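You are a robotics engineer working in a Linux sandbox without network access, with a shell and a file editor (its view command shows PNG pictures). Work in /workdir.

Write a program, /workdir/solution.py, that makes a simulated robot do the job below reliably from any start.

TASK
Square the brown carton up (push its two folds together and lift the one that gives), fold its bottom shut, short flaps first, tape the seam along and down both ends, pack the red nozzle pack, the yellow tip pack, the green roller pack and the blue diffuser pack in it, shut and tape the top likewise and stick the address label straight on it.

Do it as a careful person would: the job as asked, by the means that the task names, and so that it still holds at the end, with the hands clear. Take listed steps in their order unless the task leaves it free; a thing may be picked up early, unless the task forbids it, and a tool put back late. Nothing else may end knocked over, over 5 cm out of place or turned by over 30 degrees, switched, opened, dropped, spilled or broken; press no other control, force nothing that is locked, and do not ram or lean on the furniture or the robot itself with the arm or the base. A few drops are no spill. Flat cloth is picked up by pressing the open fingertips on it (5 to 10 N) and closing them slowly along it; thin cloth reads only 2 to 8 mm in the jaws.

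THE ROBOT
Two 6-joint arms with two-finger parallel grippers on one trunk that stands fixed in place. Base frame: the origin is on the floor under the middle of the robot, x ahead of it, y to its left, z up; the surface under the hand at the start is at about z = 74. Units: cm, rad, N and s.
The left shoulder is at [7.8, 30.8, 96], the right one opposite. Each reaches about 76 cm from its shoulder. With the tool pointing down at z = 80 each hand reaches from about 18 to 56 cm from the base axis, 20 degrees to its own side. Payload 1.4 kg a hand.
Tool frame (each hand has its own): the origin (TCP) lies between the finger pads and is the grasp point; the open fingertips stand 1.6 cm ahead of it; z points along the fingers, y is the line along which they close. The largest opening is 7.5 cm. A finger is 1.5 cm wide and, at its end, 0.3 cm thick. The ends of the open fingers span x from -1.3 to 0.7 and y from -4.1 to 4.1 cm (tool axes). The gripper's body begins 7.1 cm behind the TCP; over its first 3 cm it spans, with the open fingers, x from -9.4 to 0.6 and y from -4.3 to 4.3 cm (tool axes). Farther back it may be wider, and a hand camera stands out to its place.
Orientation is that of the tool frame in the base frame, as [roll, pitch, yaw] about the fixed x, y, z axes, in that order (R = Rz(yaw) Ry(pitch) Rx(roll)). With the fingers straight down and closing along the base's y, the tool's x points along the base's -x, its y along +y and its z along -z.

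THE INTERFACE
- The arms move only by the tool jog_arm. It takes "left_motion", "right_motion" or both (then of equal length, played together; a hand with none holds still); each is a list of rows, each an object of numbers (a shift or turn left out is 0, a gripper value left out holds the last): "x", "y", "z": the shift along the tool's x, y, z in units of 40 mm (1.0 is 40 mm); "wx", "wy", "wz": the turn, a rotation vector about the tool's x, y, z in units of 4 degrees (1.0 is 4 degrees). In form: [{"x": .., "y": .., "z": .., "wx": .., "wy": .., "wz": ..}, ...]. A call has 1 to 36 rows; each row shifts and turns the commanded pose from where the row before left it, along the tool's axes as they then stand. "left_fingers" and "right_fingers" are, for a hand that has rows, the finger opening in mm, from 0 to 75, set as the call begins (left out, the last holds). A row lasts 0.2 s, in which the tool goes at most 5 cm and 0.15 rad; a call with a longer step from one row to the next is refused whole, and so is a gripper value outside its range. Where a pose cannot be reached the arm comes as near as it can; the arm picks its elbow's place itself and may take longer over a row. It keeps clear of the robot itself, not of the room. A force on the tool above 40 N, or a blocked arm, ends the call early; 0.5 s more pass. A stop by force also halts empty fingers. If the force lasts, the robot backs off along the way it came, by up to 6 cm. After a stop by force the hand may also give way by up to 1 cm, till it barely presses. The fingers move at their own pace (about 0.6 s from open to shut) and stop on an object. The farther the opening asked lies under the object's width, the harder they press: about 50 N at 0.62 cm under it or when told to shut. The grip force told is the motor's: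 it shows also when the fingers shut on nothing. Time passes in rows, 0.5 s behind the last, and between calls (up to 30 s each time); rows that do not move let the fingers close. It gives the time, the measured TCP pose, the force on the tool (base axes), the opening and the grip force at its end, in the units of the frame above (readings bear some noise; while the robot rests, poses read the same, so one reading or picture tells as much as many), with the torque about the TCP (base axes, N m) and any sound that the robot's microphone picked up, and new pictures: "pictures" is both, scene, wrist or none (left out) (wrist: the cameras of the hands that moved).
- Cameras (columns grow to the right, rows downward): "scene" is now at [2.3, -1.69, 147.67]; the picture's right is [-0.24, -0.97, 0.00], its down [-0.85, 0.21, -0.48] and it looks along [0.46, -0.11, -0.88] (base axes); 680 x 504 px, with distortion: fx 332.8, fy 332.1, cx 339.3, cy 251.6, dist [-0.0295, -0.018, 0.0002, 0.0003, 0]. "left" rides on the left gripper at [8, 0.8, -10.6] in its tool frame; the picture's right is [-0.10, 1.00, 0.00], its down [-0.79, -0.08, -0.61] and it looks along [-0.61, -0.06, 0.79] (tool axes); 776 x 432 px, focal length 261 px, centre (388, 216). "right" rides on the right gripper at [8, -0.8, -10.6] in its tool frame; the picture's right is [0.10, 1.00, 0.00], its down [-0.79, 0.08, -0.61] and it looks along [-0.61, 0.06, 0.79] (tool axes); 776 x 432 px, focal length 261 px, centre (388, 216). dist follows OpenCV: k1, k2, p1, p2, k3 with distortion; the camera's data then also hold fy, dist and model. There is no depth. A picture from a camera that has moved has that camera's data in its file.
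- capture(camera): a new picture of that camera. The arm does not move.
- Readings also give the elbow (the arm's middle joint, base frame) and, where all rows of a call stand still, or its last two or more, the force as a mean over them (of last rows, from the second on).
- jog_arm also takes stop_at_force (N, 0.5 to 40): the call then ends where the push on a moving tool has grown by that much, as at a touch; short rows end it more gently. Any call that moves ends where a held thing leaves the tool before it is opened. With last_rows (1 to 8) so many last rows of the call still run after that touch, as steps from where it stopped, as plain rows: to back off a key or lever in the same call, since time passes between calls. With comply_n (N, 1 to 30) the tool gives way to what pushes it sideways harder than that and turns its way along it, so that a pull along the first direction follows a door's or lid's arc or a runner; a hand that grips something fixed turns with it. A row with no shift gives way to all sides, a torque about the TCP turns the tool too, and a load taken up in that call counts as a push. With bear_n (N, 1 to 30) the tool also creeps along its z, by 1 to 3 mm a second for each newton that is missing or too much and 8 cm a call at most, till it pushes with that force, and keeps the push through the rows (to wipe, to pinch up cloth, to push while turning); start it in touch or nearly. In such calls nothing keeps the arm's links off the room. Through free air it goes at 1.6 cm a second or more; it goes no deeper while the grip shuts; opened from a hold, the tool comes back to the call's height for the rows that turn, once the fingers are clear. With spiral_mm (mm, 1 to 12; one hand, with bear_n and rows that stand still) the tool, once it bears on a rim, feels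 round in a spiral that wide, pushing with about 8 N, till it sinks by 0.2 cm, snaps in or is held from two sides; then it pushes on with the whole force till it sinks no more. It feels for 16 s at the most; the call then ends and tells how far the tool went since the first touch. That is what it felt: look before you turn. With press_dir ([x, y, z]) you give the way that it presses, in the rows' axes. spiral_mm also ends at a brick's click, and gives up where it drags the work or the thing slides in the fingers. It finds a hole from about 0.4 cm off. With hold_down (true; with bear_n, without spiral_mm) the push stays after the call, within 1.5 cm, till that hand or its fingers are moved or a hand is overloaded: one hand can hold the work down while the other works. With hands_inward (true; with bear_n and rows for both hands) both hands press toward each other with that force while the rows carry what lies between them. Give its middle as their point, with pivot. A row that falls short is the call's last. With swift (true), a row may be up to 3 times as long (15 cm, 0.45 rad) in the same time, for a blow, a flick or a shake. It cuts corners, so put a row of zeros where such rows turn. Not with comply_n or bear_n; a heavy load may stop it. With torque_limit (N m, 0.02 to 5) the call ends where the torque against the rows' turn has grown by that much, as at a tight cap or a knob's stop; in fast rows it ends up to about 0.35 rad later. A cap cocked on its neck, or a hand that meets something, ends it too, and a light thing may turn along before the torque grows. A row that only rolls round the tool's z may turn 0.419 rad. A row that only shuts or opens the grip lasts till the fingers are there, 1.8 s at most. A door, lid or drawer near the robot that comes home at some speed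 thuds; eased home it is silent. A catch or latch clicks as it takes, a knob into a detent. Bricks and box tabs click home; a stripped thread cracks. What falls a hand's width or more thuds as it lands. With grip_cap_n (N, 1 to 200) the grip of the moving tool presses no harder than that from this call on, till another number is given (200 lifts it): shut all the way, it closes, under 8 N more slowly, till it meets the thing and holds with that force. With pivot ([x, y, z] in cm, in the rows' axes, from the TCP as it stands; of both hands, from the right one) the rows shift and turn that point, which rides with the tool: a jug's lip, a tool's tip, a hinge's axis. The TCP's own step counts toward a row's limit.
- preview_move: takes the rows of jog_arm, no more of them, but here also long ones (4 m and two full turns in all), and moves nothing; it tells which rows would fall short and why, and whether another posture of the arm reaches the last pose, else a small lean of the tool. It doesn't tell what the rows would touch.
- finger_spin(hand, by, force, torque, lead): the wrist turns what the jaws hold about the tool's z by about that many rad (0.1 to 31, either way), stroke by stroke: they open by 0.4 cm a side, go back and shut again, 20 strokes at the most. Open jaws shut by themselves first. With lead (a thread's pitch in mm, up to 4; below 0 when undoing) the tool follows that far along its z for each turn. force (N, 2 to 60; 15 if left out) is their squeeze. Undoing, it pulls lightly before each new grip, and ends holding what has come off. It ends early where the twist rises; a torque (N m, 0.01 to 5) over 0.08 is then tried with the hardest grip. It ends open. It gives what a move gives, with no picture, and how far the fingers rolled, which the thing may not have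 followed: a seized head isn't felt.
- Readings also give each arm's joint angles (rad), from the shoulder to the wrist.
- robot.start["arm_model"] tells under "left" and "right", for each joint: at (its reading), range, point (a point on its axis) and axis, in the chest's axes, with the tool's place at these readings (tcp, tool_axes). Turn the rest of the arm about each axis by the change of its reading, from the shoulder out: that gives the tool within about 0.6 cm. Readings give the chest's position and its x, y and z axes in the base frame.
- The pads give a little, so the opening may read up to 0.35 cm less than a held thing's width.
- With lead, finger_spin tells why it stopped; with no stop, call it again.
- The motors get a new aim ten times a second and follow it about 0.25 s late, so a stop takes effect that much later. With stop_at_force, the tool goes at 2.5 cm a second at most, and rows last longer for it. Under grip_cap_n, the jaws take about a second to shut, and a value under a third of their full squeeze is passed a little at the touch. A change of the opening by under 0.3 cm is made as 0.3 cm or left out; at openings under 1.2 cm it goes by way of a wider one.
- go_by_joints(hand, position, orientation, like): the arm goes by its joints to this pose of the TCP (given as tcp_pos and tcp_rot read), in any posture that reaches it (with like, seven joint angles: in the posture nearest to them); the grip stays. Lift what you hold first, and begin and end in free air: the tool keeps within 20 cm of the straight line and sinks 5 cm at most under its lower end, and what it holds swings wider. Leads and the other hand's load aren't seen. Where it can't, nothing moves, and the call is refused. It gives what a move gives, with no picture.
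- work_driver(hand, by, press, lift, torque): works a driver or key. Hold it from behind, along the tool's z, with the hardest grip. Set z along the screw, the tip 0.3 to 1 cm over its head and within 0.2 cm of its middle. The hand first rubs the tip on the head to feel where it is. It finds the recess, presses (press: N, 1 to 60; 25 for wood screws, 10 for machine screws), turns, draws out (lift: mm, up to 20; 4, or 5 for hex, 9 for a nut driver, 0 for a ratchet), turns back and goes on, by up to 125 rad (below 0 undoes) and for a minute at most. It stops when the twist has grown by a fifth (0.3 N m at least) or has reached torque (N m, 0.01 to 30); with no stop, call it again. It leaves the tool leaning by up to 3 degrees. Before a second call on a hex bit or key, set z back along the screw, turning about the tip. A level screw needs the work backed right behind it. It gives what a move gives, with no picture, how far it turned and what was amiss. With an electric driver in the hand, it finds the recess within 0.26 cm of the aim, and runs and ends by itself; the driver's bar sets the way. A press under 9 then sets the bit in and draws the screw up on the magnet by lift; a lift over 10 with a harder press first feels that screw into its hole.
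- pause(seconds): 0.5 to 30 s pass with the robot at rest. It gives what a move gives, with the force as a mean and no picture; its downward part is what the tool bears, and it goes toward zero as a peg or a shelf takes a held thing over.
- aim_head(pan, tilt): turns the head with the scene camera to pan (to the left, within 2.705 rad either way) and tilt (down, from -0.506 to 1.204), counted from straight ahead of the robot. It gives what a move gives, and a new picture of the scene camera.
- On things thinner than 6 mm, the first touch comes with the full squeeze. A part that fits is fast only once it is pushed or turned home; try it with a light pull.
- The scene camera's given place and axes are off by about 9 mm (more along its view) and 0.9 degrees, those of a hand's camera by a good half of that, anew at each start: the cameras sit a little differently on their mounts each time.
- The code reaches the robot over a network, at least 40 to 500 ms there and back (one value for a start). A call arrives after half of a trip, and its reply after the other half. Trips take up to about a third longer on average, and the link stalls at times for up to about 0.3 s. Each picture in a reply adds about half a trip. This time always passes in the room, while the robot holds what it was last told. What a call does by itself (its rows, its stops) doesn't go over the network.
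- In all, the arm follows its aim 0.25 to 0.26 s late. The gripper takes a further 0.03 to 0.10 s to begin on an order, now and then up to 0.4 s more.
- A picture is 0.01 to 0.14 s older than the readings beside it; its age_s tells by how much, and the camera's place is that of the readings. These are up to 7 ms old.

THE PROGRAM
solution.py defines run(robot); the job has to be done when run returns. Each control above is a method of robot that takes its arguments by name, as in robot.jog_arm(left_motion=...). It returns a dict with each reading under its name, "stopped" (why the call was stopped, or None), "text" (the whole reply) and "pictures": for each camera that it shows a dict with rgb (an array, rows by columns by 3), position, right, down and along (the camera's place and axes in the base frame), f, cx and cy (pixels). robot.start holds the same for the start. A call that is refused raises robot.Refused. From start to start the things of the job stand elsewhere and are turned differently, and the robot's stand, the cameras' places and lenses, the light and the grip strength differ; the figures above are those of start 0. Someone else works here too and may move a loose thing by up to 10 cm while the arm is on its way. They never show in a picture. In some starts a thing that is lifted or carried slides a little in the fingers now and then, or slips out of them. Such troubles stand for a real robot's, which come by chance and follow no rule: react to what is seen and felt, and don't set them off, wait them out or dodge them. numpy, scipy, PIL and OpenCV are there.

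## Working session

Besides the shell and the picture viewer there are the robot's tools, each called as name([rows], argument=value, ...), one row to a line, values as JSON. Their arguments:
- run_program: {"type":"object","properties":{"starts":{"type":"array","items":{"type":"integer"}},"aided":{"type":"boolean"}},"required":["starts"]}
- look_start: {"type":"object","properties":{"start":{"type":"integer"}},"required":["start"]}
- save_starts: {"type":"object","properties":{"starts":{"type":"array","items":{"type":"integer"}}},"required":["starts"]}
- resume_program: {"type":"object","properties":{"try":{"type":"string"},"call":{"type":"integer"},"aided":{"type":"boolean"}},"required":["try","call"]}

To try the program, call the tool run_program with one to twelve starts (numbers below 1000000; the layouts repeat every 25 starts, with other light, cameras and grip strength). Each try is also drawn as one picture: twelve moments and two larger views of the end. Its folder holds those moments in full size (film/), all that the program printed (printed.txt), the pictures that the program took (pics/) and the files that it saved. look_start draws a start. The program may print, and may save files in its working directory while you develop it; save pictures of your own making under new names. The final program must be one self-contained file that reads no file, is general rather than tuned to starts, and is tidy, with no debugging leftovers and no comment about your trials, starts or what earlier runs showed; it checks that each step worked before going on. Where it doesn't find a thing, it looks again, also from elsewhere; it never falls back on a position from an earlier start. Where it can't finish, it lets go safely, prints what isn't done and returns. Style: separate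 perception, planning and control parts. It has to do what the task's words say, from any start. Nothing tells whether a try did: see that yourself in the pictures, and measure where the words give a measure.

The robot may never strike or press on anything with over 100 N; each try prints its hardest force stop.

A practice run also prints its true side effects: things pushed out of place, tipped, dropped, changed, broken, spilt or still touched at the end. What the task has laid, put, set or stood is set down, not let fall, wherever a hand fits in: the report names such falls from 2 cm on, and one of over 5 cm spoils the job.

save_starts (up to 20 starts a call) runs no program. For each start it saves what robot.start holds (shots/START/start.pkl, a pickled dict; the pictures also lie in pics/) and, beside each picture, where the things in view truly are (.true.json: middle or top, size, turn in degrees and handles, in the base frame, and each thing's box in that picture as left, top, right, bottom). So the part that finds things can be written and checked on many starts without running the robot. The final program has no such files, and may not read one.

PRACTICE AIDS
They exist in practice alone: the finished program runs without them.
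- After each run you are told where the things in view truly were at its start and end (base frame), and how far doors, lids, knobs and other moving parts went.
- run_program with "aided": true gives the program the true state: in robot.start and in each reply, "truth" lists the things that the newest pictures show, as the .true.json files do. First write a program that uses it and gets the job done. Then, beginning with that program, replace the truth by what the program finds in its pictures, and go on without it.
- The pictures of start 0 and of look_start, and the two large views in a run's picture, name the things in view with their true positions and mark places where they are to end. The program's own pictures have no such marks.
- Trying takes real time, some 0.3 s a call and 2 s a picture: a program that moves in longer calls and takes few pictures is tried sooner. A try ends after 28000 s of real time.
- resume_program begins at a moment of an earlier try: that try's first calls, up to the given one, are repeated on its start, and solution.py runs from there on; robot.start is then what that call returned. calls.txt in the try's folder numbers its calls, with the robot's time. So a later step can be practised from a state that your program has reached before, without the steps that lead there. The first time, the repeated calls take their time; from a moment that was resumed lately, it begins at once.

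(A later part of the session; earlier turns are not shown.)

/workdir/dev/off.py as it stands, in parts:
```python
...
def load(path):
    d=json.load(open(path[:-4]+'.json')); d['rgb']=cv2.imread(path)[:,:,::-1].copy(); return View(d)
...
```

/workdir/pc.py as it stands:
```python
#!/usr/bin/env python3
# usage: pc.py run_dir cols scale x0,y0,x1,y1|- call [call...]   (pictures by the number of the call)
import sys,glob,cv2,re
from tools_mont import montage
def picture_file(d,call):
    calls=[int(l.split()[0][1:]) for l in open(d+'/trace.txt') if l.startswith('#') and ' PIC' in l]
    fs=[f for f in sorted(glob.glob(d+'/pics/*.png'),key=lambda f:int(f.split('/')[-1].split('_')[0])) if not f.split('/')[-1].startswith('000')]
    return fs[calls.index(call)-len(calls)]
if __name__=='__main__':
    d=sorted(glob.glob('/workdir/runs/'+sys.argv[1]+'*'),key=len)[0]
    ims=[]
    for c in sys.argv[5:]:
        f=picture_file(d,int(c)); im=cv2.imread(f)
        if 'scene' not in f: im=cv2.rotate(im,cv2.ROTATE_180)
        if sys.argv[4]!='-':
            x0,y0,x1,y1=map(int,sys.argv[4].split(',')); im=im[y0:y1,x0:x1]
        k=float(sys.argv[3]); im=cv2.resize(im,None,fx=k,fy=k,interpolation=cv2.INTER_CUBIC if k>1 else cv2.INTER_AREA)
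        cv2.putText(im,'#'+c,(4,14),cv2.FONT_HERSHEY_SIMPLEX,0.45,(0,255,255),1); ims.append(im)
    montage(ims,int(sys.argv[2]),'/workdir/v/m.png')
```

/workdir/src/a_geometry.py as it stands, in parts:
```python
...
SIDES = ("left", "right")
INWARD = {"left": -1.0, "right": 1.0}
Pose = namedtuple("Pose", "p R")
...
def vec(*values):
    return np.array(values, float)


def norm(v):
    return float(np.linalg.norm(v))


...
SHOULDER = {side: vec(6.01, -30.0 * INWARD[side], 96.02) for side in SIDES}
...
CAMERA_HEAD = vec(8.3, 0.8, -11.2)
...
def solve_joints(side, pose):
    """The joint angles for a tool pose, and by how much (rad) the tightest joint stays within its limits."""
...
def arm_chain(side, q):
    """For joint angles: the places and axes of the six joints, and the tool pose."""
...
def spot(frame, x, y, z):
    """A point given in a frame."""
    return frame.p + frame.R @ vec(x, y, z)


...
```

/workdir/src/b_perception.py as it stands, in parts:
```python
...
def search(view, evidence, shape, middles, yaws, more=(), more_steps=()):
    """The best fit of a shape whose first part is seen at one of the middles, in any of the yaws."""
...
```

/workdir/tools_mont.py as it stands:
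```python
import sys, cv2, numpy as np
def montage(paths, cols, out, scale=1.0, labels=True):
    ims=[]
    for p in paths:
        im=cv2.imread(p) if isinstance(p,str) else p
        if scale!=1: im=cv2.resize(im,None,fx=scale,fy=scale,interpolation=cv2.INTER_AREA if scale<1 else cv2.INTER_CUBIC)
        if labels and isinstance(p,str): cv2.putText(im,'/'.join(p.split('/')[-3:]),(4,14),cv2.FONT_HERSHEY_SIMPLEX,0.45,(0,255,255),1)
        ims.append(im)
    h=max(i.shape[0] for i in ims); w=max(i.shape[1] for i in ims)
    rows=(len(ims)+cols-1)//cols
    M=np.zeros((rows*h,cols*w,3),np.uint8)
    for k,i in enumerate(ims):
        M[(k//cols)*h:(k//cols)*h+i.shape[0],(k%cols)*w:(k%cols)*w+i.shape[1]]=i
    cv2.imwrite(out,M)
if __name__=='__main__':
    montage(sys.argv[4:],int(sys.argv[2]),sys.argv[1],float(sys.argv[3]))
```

```bash
cd /workdir; grep -n "" runs/109_start4/trace.txt | sed -n '/TROUBLE a hand fell/,$p' | head -8 | cut -c1-250; grep -B12 -m1 "TROUBLE a hand fell" runs/109_start4/trace.txt | cut -c1-250; cat src/d_control.py | sed -n 1,135p
```

```text
115:TROUBLE a hand fell short on its way @ travel < approach
116:#84 206 move<free_hands<roll_box<stand_bottom_up L[23. 16.2 96.8] F[0 0 0] g0.0 R[33.8 -44.8 96.4] F[0 0 0] g0.0
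117:#85 207 move<travel<park<free_hands L[23.5 16.9 96.8] F[1 0 -1] g0.0 R[30.7 -46.8 96.8] F[2 0 0] g0.0 SHORT
118:#86 208 anchor<move<travel<park
119:#87 209 anchor<move<travel<park
120:TROUBLE a hand fell short on its way @ travel < park
121:#88 210 move<free_hands<free_hands<roll_box L[23.5 16.9 96.8] F[0 0 0] g0.0 R[30.7 -46.7 96.8] F[0 0 -1] g0.0
122:#89 211 move<travel<park<free_hands L[23.7 17.1 96.7] F[-1 -1 0] g0.0 R[27.2 -48.4 97.3] F[3 -1 2] g0.0 SHORT
#76 191 pause<bend_over<open_out<square_up
#77 194 move<bend_over<open_out<square_up R[47.8 -21.7 91.7] F[-6 1 -1] g0.6 | C=[39.2 -2. 74.2],-96,t0 | th=92 | fT=1
#78 194 picture<scene<find<see_carton PIC | rT=-1
    find_carton  [39.4 -2.4 -6.  93.4] misfit 0.02 seen 0.96
=== STEP 2 standing it bottom up at call 78
--- attempt stand_bottom_up at call 78
#79 194 picture<scene<find<see_carton PIC
    find_carton  [39.5 -2.2 -5.9 92.9] misfit 0.02 seen 0.96
#80 203 move<travel<approach<carry_tube L[23.1 16.8 97. ] F[0 1 0] g0.0 R[36.7 -42.4 95.8] F[1 0 0] g0.0 | rB=-0
#81 204 move<travel<approach<carry_tube L[23. 16.2 96.8] F[0 0 -1] g0.0 R[33.7 -44.8 96.4] F[2 0 0] g0.0 SHORT
#82 205 anchor<move<travel<approach
#83 206 anchor<move<travel<approach
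TROUBLE a hand fell short on its way @ travel < approach


# =====================================================================================================================
# Control: moving the soft arms and the head, and the steps of the job.
# =====================================================================================================================

class Trouble(Exception):
    """A step did not work."""


def expect(condition, trouble):
    """Passes on what holds, and raises Trouble for what does not."""
    if not condition:
        raise Trouble(trouble)
    return condition


class Arms:
    """Keeps the commanded pose of both hands and turns tool poses into the robot's rows."""

    def __init__(self, robot):
        self.robot = robot
        self.reply = robot.start
        self.aim = {side: self.pose(side) for side in SIDES}
        self.load = {side: np.zeros((0, 4)) for side in SIDES}
        self.heard, self.adrift = "", set()

    def pose(self, side):
        turn = Rotation.from_euler("xyz", self.reply[side + "_tcp_rot"]).as_matrix()
        return Pose(np.array(self.reply[side + "_tcp_pos"], float), turn)

    def point(self, side, offset=TIP):
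        return spot(self.pose(side), *offset)

    def opening(self, side):
        return float(self.reply[side + "_finger_gap"])

    def hand(self, side):
        return np.vstack([hand_balls(side, round(self.opening(side), 1)), self.load[side]])

    def lagging(self, side, goal):
        """The command for a goal close by, given how far the hand lags behind its command here."""
        now, aim = self.pose(side), self.aim[side]
        return Pose(goal.p + aim.p - now.p, aim.R @ now.R.T @ goal.R)

    def send(self, paths, fingers, options):
        """One call of the robot. Returns whether the hands were sent all the way."""
        call = dict(options)
        ways = {side: [self.aim[side]] + path for side, path in paths.items()}
        for side, way in ways.items():
            steps = [np.r_[a.R.T @ (b.p - a.p), np.degrees(turn_of(a.R.T @ b.R))] / 4.0 for a, b in zip(way, way[1:])]
            call[side + "_motion"] = [dict(zip(("x", "y", "z", "wx", "wy", "wz"), map(float, step))) for step in steps]
        call.update({side + "_fingers": float(np.clip(10 * value, 0, 75)) for side, value in fingers.items()})
        try:
            self.reply = self.robot.jog_arm(**call)
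        except self.robot.Refused as refusal:
            raise Trouble(f"a move was refused: {refusal}") from refusal
        self.heard += str(self.reply.get("heard") or "")
        stopped, short = self.reply["stopped"], "out of reach" in self.reply["text"]
        for side, way in ways.items():
            self.aim[side] = self.anchor(side) if stopped or short else way[-1]
        expect(not stopped, f"a move was stopped: {stopped}")
        return not short

    def anchor(self, side):
        """Where a call has ended early, the robot's own aim is not known; a move by joints to where the hand stands sets it anew.
        If that is refused here, the hand is adrift till the end of its next travel."""
        pose = within_reach(side, self.pose(side))
        self.adrift.add(side)
        with contextlib.suppress(self.robot.Refused):
            self.reply = self.robot.go_by_joints(hand=side, position=pose.p.tolist(), orientation=Rotation.from_matrix(pose.R).as_euler("xyz").tolist(),
                                                 like=np.insert(solve_joints(side, pose)[0], 2, 0.0).tolist())
            self.adrift.remove(side)
        return pose

    def move(self, goals, step=1.0, turn=3.5, fingers=None, wait=0, **options):
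        """Moves hands in step along straight lines through their goals, at most step cm and turn degrees a row."""
        goals = {side: goal if isinstance(goal, list) else [goal] for side, goal in goals.items()}
        at = {side: self.aim[side] for side in goals}
        paths = {side: [] for side in goals}
        for k in range(max(map(len, goals.values()))):
            to = {side: within_reach(side, goal[min(k, len(goal) - 1)]) for side, goal in goals.items()}
            count = 1 + int(max(max(norm(to[s].p - at[s].p) / step, angle_between(at[s].R, to[s].R) / turn) for s in to))
            for side in to:
                paths[side] += [between(at[side], to[side], (i + 1) / count) for i in range(count)]
            at = to
        paths = {side: path + path[-1:] * wait for side, path in paths.items()}
        return all(self.send({side: path[first:first + 36] for side, path in paths.items()}, fingers or {}, options)
                   for first in range(0, max(map(len, paths.values())), 36))

    def grip(self, side, opening, force=200.0):
        self.move({side: self.aim[side]}, fingers={side: opening}, wait=3, grip_cap_n=force)

    def let_go(self, side, opening):
        self.load[side] = np.zeros((0, 4))
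        self.grip(side, opening)

    def settle(self, goals, fingers=None, tolerance=0.3):
        """Takes out what the hands lag behind their goals, and sets the fingers meanwhile."""
        for _ in range(3):
            again = {}
            for side, goal in goals.items():
                now, aim, goal = self.pose(side), self.aim[side], within_reach(side, goal)
                if norm(goal.p - now.p) > tolerance or side in (fingers or {}):
                    again[side] = Pose(aim.p + np.clip(goal.p - now.p, -1.5, 1.5), between(now, goal, 0.7).R @ now.R.T @ aim.R)
            if again:
                self.move(again, fingers=fingers, wait=1 if fingers else 0)
            fingers = None

    def travel(self, goals, blocks, keep=2.5, shut=True):
        """Brings hands to their goals by ways that keep clear of the blocks and of each other; empty hands shut."""
        goals = {side: goal for side, goal in goals.items() if not alike(goal, self.aim[side], 0.05, 0.2)}
        hands = {side: self.hand(side) for side in SIDES}
        ways = {}
        for order in itertools.permutations(goals):
            at, ways = dict(self.aim), {}
            for side in order:
                beside = arm_balls(other(side), at[other(side)], hands[other(side)])
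                ways[side], at[side] = plan_travel(side, at[side], goals[side], hands[side], blocks, beside, keep), goals[side]
            if all(ways.values()):
                break
        expect(all(ways.values()), "there is no free way for a hand")
        both = len(ways) == 2 and in_step(ways, hands)
        for part in [both] if both else [{side: way} for side, way in ways.items()]:
            fingers = {side: 0.0 for side in part if shut and not len(self.load[side]) and self.opening(side) > 0.2
                       and clearance(arm_balls(side, self.pose(side), hands[side]), blocks) > 0.5}
            expect(self.move(part, step=4.8, turn=8.2, fingers=fingers), "a hand fell short on its way")
        for side in self.adrift & set(goals):
            self.aim[side] = self.anchor(side)
            self.move({side: goals[side]})

    def pause(self, seconds):
        self.reply = self.robot.pause(seconds=seconds)
```

```bash
cd /workdir; python3 - <<'E'
import pickle
log=pickle.load(open('runs/109_start4/log.pkl','rb'))
for n,name,chain,x,aim in log:
    if n in (77,80,81,83,85,89,93,97): print(n,chain,x['text'][:420].replace('\n',' | '), x['right_joint angles'], x['right_tcp_rot'], '\n')
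E
grep -n -A6 "^PARKED" src/*.py | head -12; sed -n '/    def carry_tube/,/    def true_up/p' src/e_job.py; cat src/c_planning.py | sed -n 1,133p
```

```text
77 move<bend_over<open_out<square_up time_s: 194.4 | left_tcp_pos: [39.23, 13.31, 76.27] | left_tcp_rot: [-2.12, 0.005, -2.477] | left_contact_force: [0.5, 0.2, -0.8] | left_wrist_torque: [-0.04, -0.04, 0.0] | left_finger_gap: 0.0 | left_grasp_force: 39.7 | left_joint angles: [0.101, 0.768, 0.0, 2.529, -1.004, 0.911, 1.07] | left_elbow: [26.19, 28.0, 115.01] | right_tcp_pos: [47.8, -21.68, 91.71] | right_tcp_rot: [2.449, 0.003, 2.93] | right_contact_force: [-6.3, 0.9, -0.6] |  [-0.068, 0.665, 0.0, 1.342, 1.014, 0.887, 0.183] [2.449, 0.003, 2.93] 

80 move<travel<approach<carry_tube time_s: 202.9 | left_tcp_pos: [23.15, 16.82, 96.95] | left_tcp_rot: [-2.44, 0.852, -2.7] | left_contact_force: [0.5, 1.0, -0.3] | left_wrist_torque: [-0.03, 0.07, -0.02] | left_finger_gap: 0.0 | left_grasp_force: 39.6 | left_joint angles: [0.771, -1.127, 0.0, 2.73, 0.527, 1.888, 0.707] | left_elbow: [-9.7, 45.21, 107.3] | right_tcp_pos: [36.68, -42.38, 95.84] | right_tcp_rot: [2.815, 0.122, 2.51] | right_contact_force: [0.9, -0.2, -0.4] | r [-0.552, 0.246, 0.0, 1.655, 1.093, 1.255, 0.084] [2.815, 0.122, 2.51] 

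81 move<travel<approach<carry_tube time_s: 204.1 | left_tcp_pos: [23.02, 16.23, 96.78] | left_tcp_rot: [-2.714, 1.042, -3.131] | left_contact_force: [-0.1, 0.5, -0.6] | left_wrist_torque: [0.04, 0.01, 0.0] | left_finger_gap: 0.0 | left_grasp_force: 39.8 | left_joint angles: [0.855, -1.138, 0.0, 2.759, 0.457, 1.908, 0.419] | left_elbow: [-8.41, 46.58, 107.1] | left hand out of reach, approached as far as the arm can: row 3 (row 3: the arm would meet the robot's body; sh [-0.634, 0.183, 0.0, 1.695, 1.115, 1.318, 0.07] [2.88, 0.131, 2.44] 

83 anchor<move<travel<approach time_s: 205.7 | left_tcp_pos: [23.03, 16.23, 96.79] | left_tcp_rot: [-2.714, 1.042, -3.129] | left_contact_force: [0.1, 1.0, 0.0] | left_wrist_torque: [-0.04, 0.03, 0.01] | left_finger_gap: 0.0 | left_grasp_force: 39.6 | left_joint angles: [0.855, -1.138, 0.0, 2.759, 0.457, 1.908, 0.419] | left_elbow: [-8.41, 46.58, 107.1] | right_tcp_pos: [33.78, -44.8, 96.43] | right_tcp_rot: [2.88, 0.133, 2.44] | right_contact_force: [0.5, -0.4, 0.1] | r [-0.632, 0.183, 0.0, 1.695, 1.114, 1.318, 0.07] [2.88, 0.133, 2.44] 

85 move<travel<park<free_hands time_s: 207.4 | left_tcp_pos: [23.54, 16.88, 96.78] | left_tcp_rot: [-2.756, 1.026, -3.133] | left_contact_force: [0.6, 0.1, -0.9] | left_wrist_torque: [-0.03, -0.02, -0.07] | left_finger_gap: 0.0 | left_grasp_force: 39.8 | left_joint angles: [0.812, -1.108, 0.0, 2.74, 0.471, 1.901, 0.412] | left_elbow: [-8.9, 45.71, 107.81] | left hand out of reach, approached as far as the arm can: row 1 (row 1: the arm would meet the robot's body;  [-0.712, 0.12, 0.0, 1.742, 1.126, 1.381, 0.059] [2.943, 0.141, 2.372] 

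89 move<travel<park<free_hands time_s: 210.6 | left_tcp_pos: [23.66, 17.09, 96.68] | left_tcp_rot: [-2.771, 1.024, -3.138] | left_contact_force: [-1.3, -0.6, -0.1] | left_wrist_torque: [0.02, 0.04, 0.02] | left_finger_gap: 0.0 | left_grasp_force: 39.3 | left_joint angles: [0.805, -1.103, 0.0, 2.74, 0.471, 1.902, 0.408] | left_elbow: [-9.01, 45.49, 107.91] | left hand out of reach, approached as far as the arm can: row 1 (row 1: the arm would meet the robot's body;  [-0.799, 0.051, 0.0, 1.794, 1.138, 1.436, 0.035] [3.002, 0.153, 2.307] 

93 anchor<move<travel<park time_s: 214.0 | left_tcp_pos: [23.62, 17.06, 96.7] | left_tcp_rot: [-2.771, 1.024, -3.138] | left_contact_force: [0.6, -0.5, -0.5] | left_wrist_torque: [-0.01, 0.02, 0.01] | left_finger_gap: 0.0 | left_grasp_force: 39.8 | left_joint angles: [0.806, -1.103, 0.0, 2.74, 0.473, 1.904, 0.408] | left_elbow: [-8.89, 45.61, 107.89] | right_tcp_pos: [23.81, -49.42, 97.74] | right_tcp_rot: [3.066, 0.166, 2.246] | right_contact_force: [-0.4, 0.6, -0 [-0.878, -0.021, 0.0, 1.843, 1.152, 1.499, 0.017] [3.066, 0.166, 2.246] 

97 move<free_hands<free_hands time_s: 217.3 | left_tcp_pos: [23.68, 17.11, 96.72] | left_tcp_rot: [-2.775, 1.025, -3.136] | left_contact_force: [1.7, 0.6, -1.2] | left_wrist_torque: [-0.01, -0.03, -0.03] | left_finger_gap: 0.0 | left_grasp_force: 39.9 | left_joint angles: [0.812, -1.1, 0.0, 2.737, 0.476, 1.915, 0.415] | left_elbow: [-8.8, 45.59, 108.01] | right_tcp_pos: [20.22, -50.12, 98.05] | right_tcp_rot: [3.136, 0.173, 2.18] | right_contact_force: [-0.6, -0.5, 0. [-0.958, -0.091, 0.0, 1.895, 1.164, 1.567, 0.003] [3.136, 0.173, 2.18] 

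src/c_planning.py:10:PARKED = {side: Pose(vec(20.0, -50.0 * INWARD[side], 98.0), pointing(10, -55 * INWARD[side])) for side in SIDES}
src/c_planning.py-11-
src/c_planning.py-12-
src/c_planning.py-13-def other(side):
src/c_planning.py-14-    return SIDES[side == "left"]
src/c_planning.py-15-
src/c_planning.py-16-
    def carry_tube(self, way):
        arms = self.arms
        self.approach({"right": PARKED["right"], "left": way[0]}, {"left": FULL_OPENING})
        level, entered, lifted, nipped = (arms.lagging("left", pose) for pose in way[1:5])
        arms.move({"left": [level, entered]}, step=1.2)
        arms.move({"left": lifted}, fingers={"left": 2.5})
        try:
            arms.move({"left": nipped}, fingers={"left": 0.0}, wait=3, grip_cap_n=200.0)
            held = arms.opening("left") > 0.12
            arms.move({"left": way[5:-1] if held else entered}, step=1.2)
        finally:
            arms.grip("left", FULL_OPENING)
        arms.move({"left": way[-1] if held else way[1::-1]}, step=1.6)
        expect(held, "the flap is not in the jaws")

    def true_up(self):


# =====================================================================================================================
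# Planning: what the hands would hit, ways that keep clear of it, and the hands' poses for each step of the job.
# =====================================================================================================================

TABLE_BLOCK = block((70.0, 0.0, TABLE - 10.0), 0.0, (110.0, 200.0, 20.0))
ROBOT_BLOCKS = [block((0.0, 0.0, STAND_TOP - 20.0), 0.0, (2 * STAND_FRONT + 1.0, 95.0, 41.0)),
                block((-2.5, 0.0, 120.0), 0.0, (12.0, 12.0, 70.0))]
PARKED = {side: Pose(vec(20.0, -50.0 * INWARD[side], 98.0), pointing(10, -55 * INWARD[side])) for side in SIDES}


def other(side):
    return SIDES[side == "left"]


def together(steps):
    """A list of goals for some hands, as a list for each hand."""
    return {side: [step[side] for step in steps] for side in steps[0]}


@functools.lru_cache(maxsize=64)
def hand_balls(side, opening):
    """Balls (x, y, z, radius in tool axes) that cover the fingers, the gripper's body and the hand camera."""
    balls = []
    for back in np.linspace(0.0, 8.7, 7):
        for x in np.linspace(0.6, -0.7 - back, 2 + int(back / 2)):
            for y in (opening / 2, opening / 2 + min(FINGER_THICKNESS + 0.25 * back, 2.2)):
                balls += [(x, y, 1.6 - back, 0.0), (x, -y, 1.6 - back, 0.0)]
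    balls += [(x, y, -8.6, 1.5) for x in (-8.0, -5.6, -3.2, -0.8) for y in (-3.0, 0.0, 3.0)]
    balls += [(-9.4, y, -7.1, 0.0) for y in (-4.3, 4.3)]
    balls += [(-HAND_CRANK, 0.0, z, 3.3) for z in (-11.5, -14.0, -16.6)]
    y = -0.8 * INWARD[side]
    return np.array(balls + [(2.0, y, -11.5, 1.0), (4.5, y, -11.5, 1.0), (8.3, y, -11.2, 2.0)])


def arm_balls(side, pose, hand):
    """Balls (x, y, z, radius in the room) that cover a hand at a pose and its arm."""
    places, axes, _ = arm_chain(side, solve_joints(side, pose)[0])
    shoulder, elbow, wrist, bend = places[1:5]
    links = [np.r_[end + (elbow - end) * t, 4.0] for end in (wrist, shoulder) for t in (0.0, 0.25, 0.5, 0.75)]
    links += [np.r_[point - 5.5 * INWARD[side] * axes[4], 3.5] for point in (bend, (bend + wrist) / 2)]
    return np.vstack([np.column_stack([pose.p + hand[:, :3] @ pose.R.T, hand[:, 3]]), links, np.r_[elbow, 4.0]])


def ball_clearance(a, b):
    a, b = a[a[:, 3] > 0], np.vstack([b[b[:, 3] > 0], b[b[:, 3] == 0][::3]])
    return (np.linalg.norm(a[:, None, :3] - b[None, :, :3], axis=2) - a[:, None, 3] - b[None, :, 3]).min()


def fitness(side, poses, hand, blocks, touched=()):
    """Above zero where an arm reaches the poses and keeps clear of the blocks; only the fingers may meet what is touched."""
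    margin = min(reach_margin(side, *poses), 0.15)
    for pose in poses:
        if margin > 0:
            balls = arm_balls(side, pose, hand)
            margin = min(margin, (clearance(balls, blocks) - 0.6) / 10, clearance(balls[balls[:, 3] > 0], [TABLE_BLOCK, *touched]) / 10)
    return margin


def best_of(options, rate, cost=lambda option: 0.0):
    """Of the options that rate above zero, the best once its cost is taken off; None if there is none."""
    best, highest = None, -np.inf
    for price, option in sorted(((cost(option), option) for option in options), key=lambda pair: pair[0]):
        if 0.15 - price <= highest:
            break
        rating = min(rate(option), 0.15)
        if rating > 0 and rating - price > highest:
            best, highest = option, rating - price
    return best


def joint_line(a, b):
    count = int(np.abs((b - a) * (12, 12, 8, 8, 8, 8)).max()) + 1
    return [a + (b - a) * (k + 1) / count for k in range(count)]


def plan_travel(side, start, goal, hand, blocks, other_arm, keep):
    """Tool poses from start to goal that keep clear of the blocks and the other arm, or None."""
    blocks = [*blocks, TABLE_BLOCK, *ROBOT_BLOCKS]

    def room(pose):
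        balls = arm_balls(side, pose, hand)
        return min(clearance(balls, blocks), ball_clearance(balls, other_arm) - 1.0)

    ends = [(pose, room(pose)) for pose in (start, goal)]
    if ball_clearance(arm_balls(side, goal, hand), other_arm) < 0:
        return None

    def free(a, b):
        for q in joint_line(a, b):
            pose = arm_chain(side, q)[2]
            need = min([keep] + [at - 0.2 + 0.2 * norm(pose.p - end.p) for end, at in ends])
            if room(pose) < need:
                return False
        return True

    random = np.random.default_rng(0)
    first, last = (np.clip(solve_joints(side, pose)[0], JOINT_LOW, JOINT_HIGH) for pose in (start, goal))
    trees = [[first]], [[last]]
    way = [first, last] if free(first, last) else None
    for attempt in range(900):
        if way:
            break
        grown, facing = trees[attempt % 2], trees[1 - attempt % 2]
        branch = grown[random.integers(len(grown))]
        pose = arm_chain(side, branch[-1])[2]
        step = (5 * UP - 4 * pose.R[:, 2]) * random.uniform(0, 2) + random.normal(0, 4, 3)
        q, margin = solve_joints(side, Pose(pose.p + step, turned_by(random.normal(0, 0.2, 3)) @ pose.R))
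        if margin < 0.05 or not free(branch[-1], q):
            continue
        grown.append(branch + [q])
        nearest = min(facing, key=lambda b: norm(b[-1] - q))
        if free(q, nearest[-1]):
            way = (grown[-1] + nearest[::-1])[::1 - 2 * (attempt % 2)]
    if not way:
        return None
    joints, at = [], 0
    while at < len(way) - 1:
        far = next(k for k in range(len(way) - 1, at, -1) if k == at + 1 or free(way[at], way[k]))
        joints += joint_line(way[at], way[far])
        at = far
    return [arm_chain(side, q)[2] for q in joints[:-1]] + [goal]


def in_step(ways, hands):
    """Both arms' ways stretched to one length, or None if the arms would then meet."""
    count = max(map(len, ways.values()))
    stretched = {side: [way[math.ceil((k + 1) * len(way) / count) - 1] for k in range(count)] for side, way in ways.items()}
    for left, right in zip(stretched["left"][:-1], stretched["right"]):
        if ball_clearance(arm_balls("left", left, hands["left"]), arm_balls("right", right, hands["right"])) < 4.0:
            return None
    return stretched
```

```bash
cd /workdir; awk '/^SHOULDER|^JOINT_LOW|^STAND_/,/^$/' src/a_geometry.py | head -14; awk '/^def arm_chain/,/^def bearing/' src/a_geometry.py | head -90; awk '/^def plan_standing_up/,/^def cup_pose/' src/c_poses.py | head -24; grep -h -o "row [0-9]*: the arm would[^;)]*" runs/10*/log.pkl -a | sed 's/row [0-9]*: //' | sort | uniq -c
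```

```text
SHOULDER = {side: vec(6.01, -30.0 * INWARD[side], 96.02) for side in SIDES}
SHOULDER_OUT, UPPER_ARM, FOREARM, FOREARM_BEND, WRIST_LINK, HAND_LINK, HAND_CRANK = 2.0, 26.4, 25.225, 0.24, 7.39, 16.64, 4.4
JOINT_LOW = vec(-2.583, -1.536, 0.035, -1.536, 0.035, -2.059)
JOINT_HIGH = vec(3.019, 2.059, 3.054, 1.536, 3.107, 2.059)
JOINT_STIFFNESS = vec(80, 80, 80, 10, 10, 10)
STRAIGHTEST, MOST_LAG = FOREARM_BEND + 0.22, 10.0
CAMERA_HEAD = vec(8.3, 0.8, -11.2)
STAND_FRONT, STAND_TOP = 16.0, 85.5

def arm_chain(side, q):
    """For joint angles: the places and axes of the six joints, and the tool pose."""
    m = INWARD[side]
    plane = rot_z(math.degrees(m * q[0]))
    pitch = q[1] + q[2] + q[3]
    places = [SHOULDER[side], SHOULDER[side] + SHOULDER_OUT * plane[:, 0]]
    for length, angle in ((UPPER_ARM, q[1]), (FOREARM, q[1] + q[2] - FOREARM_BEND), (WRIST_LINK, pitch)):
        places.append(places[-1] + length * (math.sin(angle) * plane[:, 0] + math.cos(angle) * UP))
    wrist = plane @ rot_y(math.degrees(pitch))
    R = wrist @ rot_x(math.degrees(m * (q[4] - math.pi / 2))) @ rot_z(math.degrees(m * q[5]))
    axes = [m * UP, plane[:, 1], plane[:, 1], plane[:, 1], m * wrist[:, 0], m * R[:, 2]]
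    tool = Pose(places[4] + HAND_LINK * R[:, 2] + HAND_CRANK * R[:, 0], R)
    return np.array(places + [places[4]]), np.array(axes), tool


def reach_margin(side, *poses):
    """How well the arm reaches all these poses, with its camera clear of the stand and the table; below zero it cannot."""
    least = np.inf
    for pose in poses:
        x, _, z = pose.p + pose.R @ (CAMERA_HEAD * vec(1, -INWARD[side], 1))
        room = min(math.hypot(max(x - STAND_FRONT, 0), max(z - STAND_TOP, 0)) - 3.0, z - TABLE - 3.5)
        least = min(least, solve_joints(side, pose)[1], room / 12.0)
    return least


def within_reach(side, pose):
    """The pose itself, or the one that the arm comes to with its joints held just within their limits."""
    q, margin = solve_joints(side, pose)
    if margin > 0.01 and q[2] > STRAIGHTEST:
        return pose
    q[1] -= max(STRAIGHTEST - q[2], 0) / 2
    q[3] -= max(STRAIGHTEST - q[2], 0) / 2
    q[2] = max(q[2], STRAIGHTEST)
    return arm_chain(side, np.clip(q, JOINT_LOW + 0.012, JOINT_HIGH - 0.012))[2]


def bearing(side, pose, *loads):
def plan_standing_up(start, end, blocks):
    """The left hand's way that draws the lying tube near while it is low and then tips it up on a place, or None. The jaws
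    open at the first pose, are round the flap at the third and shut from the fifth to the last but one."""
    drawn = sweep(Pose(spot(start, HALF_TUBE + HALF_WIDTH, 0, 0), start.R), end)
    frames = [tube_frame(drawn[min(roll // 10, 4)], roll) for roll in range(0, 91, 10)]
    solid = Block(*frames[0], vec(HALF_TUBE, HALF_LENGTH, HALF_WIDTH))
    short_walls = [Block(spot(frames[0], 0, way * HALF_LENGTH, 0), frames[0].R, vec(HALF_TUBE, 0.3, HALF_WIDTH)) for way in (-1, 1)]

    def way(nip):
        taking = [nip_pose(frames[0], nip, nip.bend, nip.bend * lift, back) for lift, back in ((0, 6.2), (0, 5.0), (0, 0), (0.5, 0))]
        taking[0] = shifted(taking[0], UP * 2.2)
        carrying = [shifted(nip_pose(frame, nip, nip.bend * max(1 - k / 3, 0)), -0.4 * UP) for k, frame in enumerate(frames)]
        return taking + carrying + [placing(*nip_pose(frames[-1], nip, -12, 0, 5.5), 3.0 * UP)]

    def rate(nip):
        poses, hand = way(nip), hand_balls("left", FULL_OPENING)
        return min(0.5 * fitness("left", poses[2:3], hand * vec(1, 1, 1, 1.5), short_walls, [solid]) + 0.075,
                   fitness("left", poses[:3] + poses[4:], hand, [*blocks, *ROBOT_BLOCKS]))

    nip = best_of(NIPS, rate, lambda nip: 0.001 * (nip.along + nip.bend - nip.azimuth))
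    return nip and way(nip)


CUPPED, CUP_STAND_OFF, CUP_FORCE = 10.2, 7.2, 3.0
    214 the arm would meet the other arm
     40 the arm would meet the robot's body
```

```bash
cd /workdir/dev; cat > t_body.py <<'E'
from lib import *
import re
ok=[];seen=set()
for path in sorted(glob.glob('/workdir/runs/10[3-9]_start*/log.pkl')):
    log=pickle.load(open(path,'rb'))
    for n,name,chain,x,aim in log:
        if 'left_tcp_pos' not in x: continue
        for s in SIDES:
            P=Pose(np.array(x[s+'_tcp_pos']),Rotation.from_euler('xyz',x[s+'_tcp_rot']).as_matrix())
            q=np.delete(x[s+'_joint angles'],2)
            if re.search(s+r" hand out of reach[^\n]*robot's body",x['text']):
                k=(path,chain.split('<')[-1])
                if k in seen: continue
                seen.add(k)
                qq=solve_joints(s,P)[0]; pl=arm_chain(s,qq)[0]
                print(path.split('/')[3],n,chain,s,P.p,'q',qq,'wrist',pl[3],pl[4],'cam',spot(P,*(CAMERA_HEAD*vec(1,-INWARD[s],1))))
            elif q[2]>2.6:
                qq=solve_joints(s,P)[0]; pl=arm_chain(s,qq)[0]
                ok.append((norm(pl[4]-SHOULDER[s]),norm(pl[3]-SHOULDER[s]),path.split('/')[3],n,chain,s,qq,pl[4]))
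ok.sort(key=lambda t:t[0])
seen=set()
for o in ok:
    if (o[2],o[4]) not in seen and len(seen)<14: seen.add((o[2],o[4])); print('%.1f %.1f'%o[:2],*o[2:])
E
python3 t_body.py | cut -c1-240
```

```text
103_start0 416 move<travel<put_gun<free_hands right [ 21.38   4.28 140.37] q [ 1.52 -0.15  1.26  0.2   2.29 -0.94] wrist [  6.89 -12.67 138.33] [  7.25  -5.54 140.24] cam [ 18.83  -7.21 132.85]
108_start4 275 move<go<tape_second_end<tape right [ 12.52   4.81 108.55] q [ 1.82 -0.33  2.39 -0.28  2.48 -0.75] wrist [  1.56 -12.72 114.79] [ -0.25  -5.71 113.28] cam [ 10.84  -8.73 105.58]
109_start10 347 move<travel<approach<squeeze_along right [ 26.52 -29.86  89.89] q [-0.76  0.12  2.48  0.78  0.52 -0.09] wrist [ 22.52 -45.78 104.31] [ 21.23 -44.55  97.14] cam [ 14.23 -32.67  95.9 ]
109_start11 327 move<travel<approach<squeeze_along right [ 27.14 -29.03  89.51] q [-0.73  0.08  2.55  0.63  0.48  0.05] wrist [ 21.85 -44.21 103.8 ] [ 21.18 -43.6   96.46] cam [ 14.7  -31.42  95.39]
109_start4 81 move<travel<approach<carry_tube left [23.02 16.23 96.78] q [ 0.85 -1.14  2.76  0.46  1.91  0.42] wrist [  7.85  27.88 111.81] [ 12.09  23.01 108.22] cam [10.26 21.47 94.59]
109_start4 85 move<travel<park<free_hands left [23.54 16.88 96.78] q [ 0.81 -1.11  2.74  0.47  1.9   0.41] wrist [  8.21  27.67 112.29] [ 12.58  23.04 108.53] cam [10.58 21.72 94.9 ]
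15.3 16.0 109_start4 82 anchor<move<travel<approach left [ 0.86 -1.14  2.76  0.46  1.91  0.42] [ 12.08  22.99 108.22]
15.3 16.1 109_start4 84 move<free_hands<roll_box<stand_bottom_up left [ 0.86 -1.14  2.76  0.46  1.91  0.42] [ 12.09  22.99 108.23]
15.5 16.8 109_start4 80 move<travel<approach<carry_tube left [ 0.77 -1.13  2.73  0.53  1.89  0.71] [ 12.53  23.68 108.63]
15.7 16.6 109_start4 94 move<free_hands left [ 0.79 -1.11  2.74  0.47  1.89  0.4 ] [ 12.73  23.18 108.49]
15.7 16.6 109_start4 96 anchor<move<travel<park left [ 0.8  -1.11  2.74  0.47  1.9   0.41] [ 12.69  23.13 108.5 ]
15.7 16.6 109_start4 88 move<free_hands<free_hands<roll_box left [ 0.81 -1.11  2.74  0.47  1.9   0.41] [ 12.58  23.04 108.52]
15.8 16.6 109_start4 91 move<free_hands<free_hands<free_hands left [ 0.81 -1.1   2.74  0.47  1.9   0.41] [ 12.67  23.07 108.5 ]
15.8 16.7 109_start4 97 move<free_hands<free_hands left [ 0.81 -1.1   2.74  0.47  1.91  0.41] [ 12.65  23.01 108.54]
17.5 12.2 109_start10 451 move<go<tape_second_end<tape right [ 1.48 -0.62  2.96 -0.61  2.12 -0.66] [  7.51 -14.34 103.66]
18.5 15.4 109_start11 343 move<settle<approach<fold_flap right [-0.22 -0.07  2.85 -0.24  0.7  -0.84] [ 24.05 -34.07  95.45]
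18.5 15.2 109_start11 354 move<fold_flap<fold_long_flaps<fold right [-0.22 -0.06  2.86 -0.27  0.7  -0.83] [ 24.06 -34.07  95.29]
18.6 15.4 109_start11 342 move<travel<approach<fold_flap right [-0.23 -0.06  2.85 -0.25  0.7  -0.84] [ 24.13 -34.21  95.32]
18.8 15.0 107_start4 395 move<squeeze_along<shift_box<roll_box right [ 0.26 -0.08  2.87 -0.35  1.05  1.77] [ 24.19 -25.25  95.76]
18.8 12.4 108_start5 476 move<go<tape_second_end<tape right [ 1.39 -0.28  2.97 -0.98  1.97 -0.68] [  9.19 -12.15 101.02]
```

```bash
cd /workdir/dev; cat > t_body2.py <<'E'
from lib import *
import re
ok=[]
for path in sorted(glob.glob('/workdir/runs/10[0-9]_start*/log.pkl')):
    log=pickle.load(open(path,'rb'))
    for n,name,chain,x,aim in log:
        if 'left_tcp_pos' not in x or name!='jog_arm': continue
        for s in SIDES:
          for kind,P in (('at',Pose(np.array(x[s+'_tcp_pos']),Rotation.from_euler('xyz',x[s+'_tcp_rot']).as_matrix())),):
            cam=spot(P,*(CAMERA_HEAD*vec(1,-INWARD[s],1)))
            for t in SIDES:
                d=cam-SHOULDER[t]; ok.append((norm(d[:2]) if d[2]<0 else norm(d),cam,path.split('/')[3],n,chain,s,"body" in x['text']))
ok.sort(key=lambda t:t[0])
seen=set()
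for o in ok:
    if (o[2],o[4].split('<')[-1]) not in seen and len(seen)<22: seen.add((o[2],o[4].split('<')[-1])); print('%.1f'%o[0],*o[1:])
E
python3 t_body2.py | cut -c1-240; grep -B3 -A3 "TROUBLE a hand fell" ../runs/109_start1[01]/trace.txt | cut -c20-200
```

```text
8.6 [ 14.23 -32.67  95.9 ] 109_start10 347 move<travel<approach<squeeze_along right True
8.6 [ 14.24 -32.67  95.9 ] 109_start10 350 move<free_hands<fold right False
8.8 [ 14.7  -31.42  95.39] 109_start11 327 move<travel<approach<squeeze_along right True
8.8 [ 14.72 -31.42  95.37] 109_start11 330 move<free_hands<fold right False
9.3 [10.71 21.96 94.85] 109_start4 94 move<free_hands left False
9.5 [10.58 21.72 94.89] 109_start4 88 move<free_hands<free_hands<roll_box left False
9.5 [10.26 21.47 94.59] 109_start4 81 move<travel<approach<carry_tube left True
9.6 [10.26 21.44 94.6 ] 109_start4 84 move<free_hands<roll_box<stand_bottom_up left False
14.8 [11.95 16.57 97.75] 107_start7 60 move<travel<approach<carry_tube left False
15.0 [ 17.63  22.53 101.82] 108_start5 96 move<travel<approach<carry_tube left False
15.1 [13.5  16.96 97.32] 107_start12 51 move<travel<approach<carry_tube left False
15.1 [20.91 32.52 87.26] 109_start10 16 move<take_pack<clear_away<make_room left False
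15.4 [13.83 16.78 96.27] 108_start12 58 move<travel<approach<carry_tube left False
15.4 [15.85 18.11 96.29] 108_start1 52 move<travel<approach<carry_tube left False
15.6 [21.37 32.48 82.52] 109_start10 15 move<grip<take_pack<clear_away left False
15.7 [13.78 16.41 97.38] 103_start12 50 move<travel<approach<carry_tube left False
16.4 [19.48 20.89 97.84] 108_start4 125 move<travel<approach<carry_tube left False
16.5 [22.   25.84 84.37] 109_start2 49 move<travel<put_pack<clear_away left False
16.9 [ 14.44 -41.49 105.11] 103_start0 123 move<travel<park<free_hands right False
17.0 [ 14.38 -15.17  94.57] 109_start10 452 move<go<tape_second_end<tape right False
17.2 [22.67 25.86 84.71] 109_start2 52 move<put_pack<clear_away<make_room left False
17.2 [ 14.86 -41.64 105.1 ] 103_start12 108 move<travel<park<fold_pair right False
/trace.txt-#347 842 move<travel<approach<squeeze_along L[30.4 0.3 102.9] F[-4 1 -2] g0.0 R[26.5 -29.9 89.9] F[-1 0 1] g0.0 SHORT
/trace.txt-#348 842 anchor<move<travel<approach
/trace.txt-#349 843 anchor<move<travel<approach
/trace.txt:TROUBLE a hand fell short on its way @ travel < approach
/trace.txt-#350 844 move<free_hands<fold L[30.4 0.3 103. ] F[0 -1 1] g0.0 R[26.5 -29.8 89.9] F[0 1 0] g0.0
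/trace.txt-#351 849 move<travel<park<free_hands L[20.1 49.8 97.8] F[0 1 0] g0.0 R[20. -49.9 97.9] F[0 0 0] g0.0
/trace.txt-#352 849 picture<scene<find<see_things PIC

/trace.txt-#327 788 move<travel<approach<squeeze_along L[33.3 12.7 103.8] F[-1 0 -1] g0.0 R[27.1 -29. 89.5] F[0 0 0] g0.0 SHORT
/trace.txt-#328 789 anchor<move<travel<approach
/trace.txt-#329 790 anchor<move<travel<approach
/trace.txt:TROUBLE a hand fell short on its way @ travel < approach
/trace.txt-#330 791 move<free_hands<fold L[33.3 12.7 103.8] F[0 0 0] g0.0 R[27.1 -29. 89.5] F[0 0 0] g0.0
/trace.txt-#331 794 move<travel<park<free_hands L[20.1 50.1 97.9] F[2 0 -1] g0.0 R[20.2 -49.9 97.9] F[0 1 -1] g0.0
/trace.txt-#332 794 picture<scene<find<see_things PIC
```

```bash
cd /workdir; grep -n "taped_share\|STEP 12\|TROUBLE" runs/109_start21/trace.txt | cut -c1-150; grep "taped_share" runs/109_start{1,5,16,10,11,2}/trace.txt | cut -c1-120; awk '/^def taped_share/,/^def find_stuck/' src/b_perception.py; cat dev/t_rol.py | head -30; grep -B2 "taped_share" runs/109_start21/trace.txt | grep PIC | cut -c1-60
```

```text
337:    taped_share  (np.float64(1.0), np.float64(6.5))
495:TROUBLE a move was stopped: stopped in row 1 (left hand): the arm was blocked (hand on something outside); the commanded pose is now the measured 
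544:=== STEP 12 taping its top at call 438
656:    taped_share  (np.float64(1.0), np.float64(1.5))
657:TROUBLE the tape does not cover the seam and the ends @ tape < attempt
749:    taped_share  (np.float64(1.0), np.float64(1.5))
750:TROUBLE the tape does not cover the seam and the ends @ tape < attempt
845:    taped_share  (np.float64(1.0), np.float64(1.5))
846:TROUBLE the tape does not cover the seam and the ends @ tape < attempt
938:    taped_share  (np.float64(1.0), np.float64(1.0))
939:TROUBLE the tape does not cover the seam and the ends @ tape < attempt
runs/109_start1/trace.txt:    taped_share  (np.float64(1.0), np.float64(6.5))
runs/109_start1/trace.txt:    taped_share  (np.float64(1.0), np.float64(7.0))
runs/109_start5/trace.txt:    taped_share  (np.float64(1.0), np.float64(6.5))
runs/109_start5/trace.txt:    taped_share  (np.float64(1.0), np.float64(7.0))
runs/109_start16/trace.txt:    taped_share  (np.float64(1.0), np.float64(6.5))
runs/109_start16/trace.txt:    taped_share  (np.float64(1.0), np.float64(7.0))
runs/109_start10/trace.txt:    taped_share  (np.float64(1.0), np.float64(6.5))
runs/109_start10/trace.txt:    taped_share  (np.float64(1.0), np.float64(7.0))
runs/109_start11/trace.txt:    taped_share  (np.float64(1.0), np.float64(6.5))
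runs/109_start11/trace.txt:    taped_share  (np.float64(1.0), np.float64(6.0))
runs/109_start2/trace.txt:    taped_share  (np.float64(1.0), np.float64(6.0))
runs/109_start2/trace.txt:    taped_share  (np.float64(1.0), np.float64(1.5))
runs/109_start2/trace.txt:    taped_share  (np.float64(1.0), np.float64(1.5))
runs/109_start2/trace.txt:    taped_share  (np.float64(1.0), np.float64(2.0))
def taped_share(view, box, top):
    """How much of the seam shows tape on both of its sides, and how far (cm) the tape runs down the end that faces the robot."""
    _, strength, _ = view.tones

    def stronger(points, beside):
        return view.sample(strength, np.array(points)) > 1.3 * np.median(view.sample(strength, np.array(beside)))

    along = np.arange(-10.5, 10.6, 0.5)
    seam = stronger([[spot(box, x, y, top) for y in along] for x in (-0.8, 0.8)], [[spot(box, x, y, top) for y in along] for x in (-6, 6)])
    down = np.arange(0.5, 7.1, 0.5)
    end = stronger([[spot(box, 0, HALF_LENGTH, top - z) for z in down]], [[spot(box, x, HALF_LENGTH, top - z) for z in down] for x in (-5.5, 5.5)])
    return seam.all(axis=0).mean(), 0.5 * end.sum()


def find_stuck_label(view, box):
# python3 t_rol.py run from to : true roller course, compact
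from lib import *
def course(run,a,b):
    L=pickle.load(open(glob.glob(f'/workdir/runs/{run}')[0]+'/log.pkl','rb')); T={}
    for k,(n,name,ch,x,aim) in enumerate(L):
        fresh=[t['name'] for t in x.get('truth') or []]
        for t in x.get('truth') or []: T[t['name']]=t
        if a<=n<=b and name=='jog_arm' and 'red tape gun' in fresh and ch.startswith('move<go'):
            g=T['red tape gun']; c=vec(*g['centre']); R=Rotation.from_euler('xyz',x['right_tcp_rot']).as_matrix(); Rg=R@GUN_GRASP.R.T
            u,v=unit(Rg@vec(-9.35,-1.75,0)),unit(vec(*g['handles'][0])-c); G=turned_by(np.cross(u,v))@Rg
            C=T['brown carton']; yaw=C['yaw']+90; up=C['centre'][2]>83
            B=rot_z(yaw); o=Pose(vec(*C['centre'][:2],74)+B@vec(7.7 if up else -7.7,0,0),B); top=BOTTOM_UP if up else UPRIGHT
            r=o.R.T@(c+G@GUN_ROLLER-o.p)-UP*top; ax=o.R.T@G[:,0]; z=o.R.T@G[:,2]
            rd=o.R.T@(vec(*x['right_tcp_pos'])+Rg@(GUN_ROLLER-GUN_GRASP.p)-o.p)-UP*top
            f=lambda v:' '.join('%.1f'%q for q in v)
            print(n,f(r),'| off',f(r-rd),'| l%.0f r%.0f y%.0f'%(np.degrees(np.arctan2(-ax[1],-ax[2])),np.degrees(np.arcsin(z[2])),np.degrees(np.arcsin(-z[1]))),x.get('heard') or '','SHORT' if 'out of reach' in x['text'] else '')
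if __name__=='__main__':
    for i in range(1,len(sys.argv),3): print(sys.argv[i]); course(sys.argv[i],int(sys.argv[i+1]),int(sys.argv[i+2]))
#273 624 picture<scene<see_shut_box<tape PIC
#533 1198 picture<scene<see_shut_box<tape PIC
#612 1354 picture<scene<see_shut_box<tape PIC
#694 1513 picture<scene<see_shut_box<tape PIC
#773 1667 picture<scene<see_shut_box<tape PIC
```

```bash
cd /workdir; grep -B2 "taped_share" runs/109_start2/trace.txt | grep PIC | cut -c1-60; ./pc.py 109_start21 2 3 270,170,430,330 533 773; cp v/m.png v/m1.png; cd dev; python3 t_rol.py 109_start21 495 528
```

```text
#244 543 picture<scene<see_shut_box<tape PIC
#564 1209 picture<scene<see_shut_box<tape PIC
#763 1570 picture<scene<see_shut_box<tape PIC
#886 1778 picture<scene<see_shut_box<tape PIC
109_start21
497 -0.0 -2.2 1.2 | off -0.3 0.3 0.0 | l7 r-1 y0 rip 
499 0.2 -0.2 1.2 | off -0.1 0.3 -0.1 | l15 r-1 y0 rip 
500 0.2 1.8 1.2 | off -0.1 0.2 -0.2 | l24 r-1 y0 rip 
502 0.0 3.9 1.2 | off -0.0 -0.0 -0.3 | l35 r-1 y0 rip, rip 
503 0.1 5.9 1.2 | off -0.0 -0.2 -0.3 | l44 r-1 y1 rip 
504 0.0 6.9 1.2 | off -0.0 -0.4 -0.2 | l53 r-1 y0  
509 0.0 8.3 1.1 | off -0.0 -0.3 -0.2 | l53 r-0 y0 rip 
510 0.2 9.2 1.2 | off 0.0 -0.3 -0.2 | l54 r-0 y0 rip 
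511 0.6 10.4 1.9 | off -0.0 -0.1 -0.4 | l53 r-1 y1  
512 0.6 13.8 1.9 | off 0.1 -0.1 -0.4 | l53 r-1 y1  
513 0.7 13.8 -1.3 | off 0.3 -0.3 -0.3 | l53 r-1 y2  
514 0.5 13.8 -1.6 | off 0.3 0.0 -0.3 | l53 r-1 y2  
515 0.2 12.4 -1.6 | off 0.4 0.5 -0.5 | l53 r-1 y1 rip 
517 0.5 12.3 -2.4 | off 0.3 0.3 -0.5 | l52 r-2 y2 rip 
518 0.5 12.4 -3.6 | off 0.3 0.4 -0.5 | l52 r-2 y2  
519 0.3 12.4 -4.7 | off 0.3 0.3 -0.4 | l52 r-2 y2 rip 
520 0.3 12.3 -4.7 | off 0.1 0.3 -0.5 | l42 r-2 y2  
521 0.5 12.7 -4.5 | off -0.1 0.6 -0.5 | l34 r-3 y2 snap 
522 -1.0 15.5 -4.5 | off -0.4 0.1 -0.6 | l34 r-1 y1  
```

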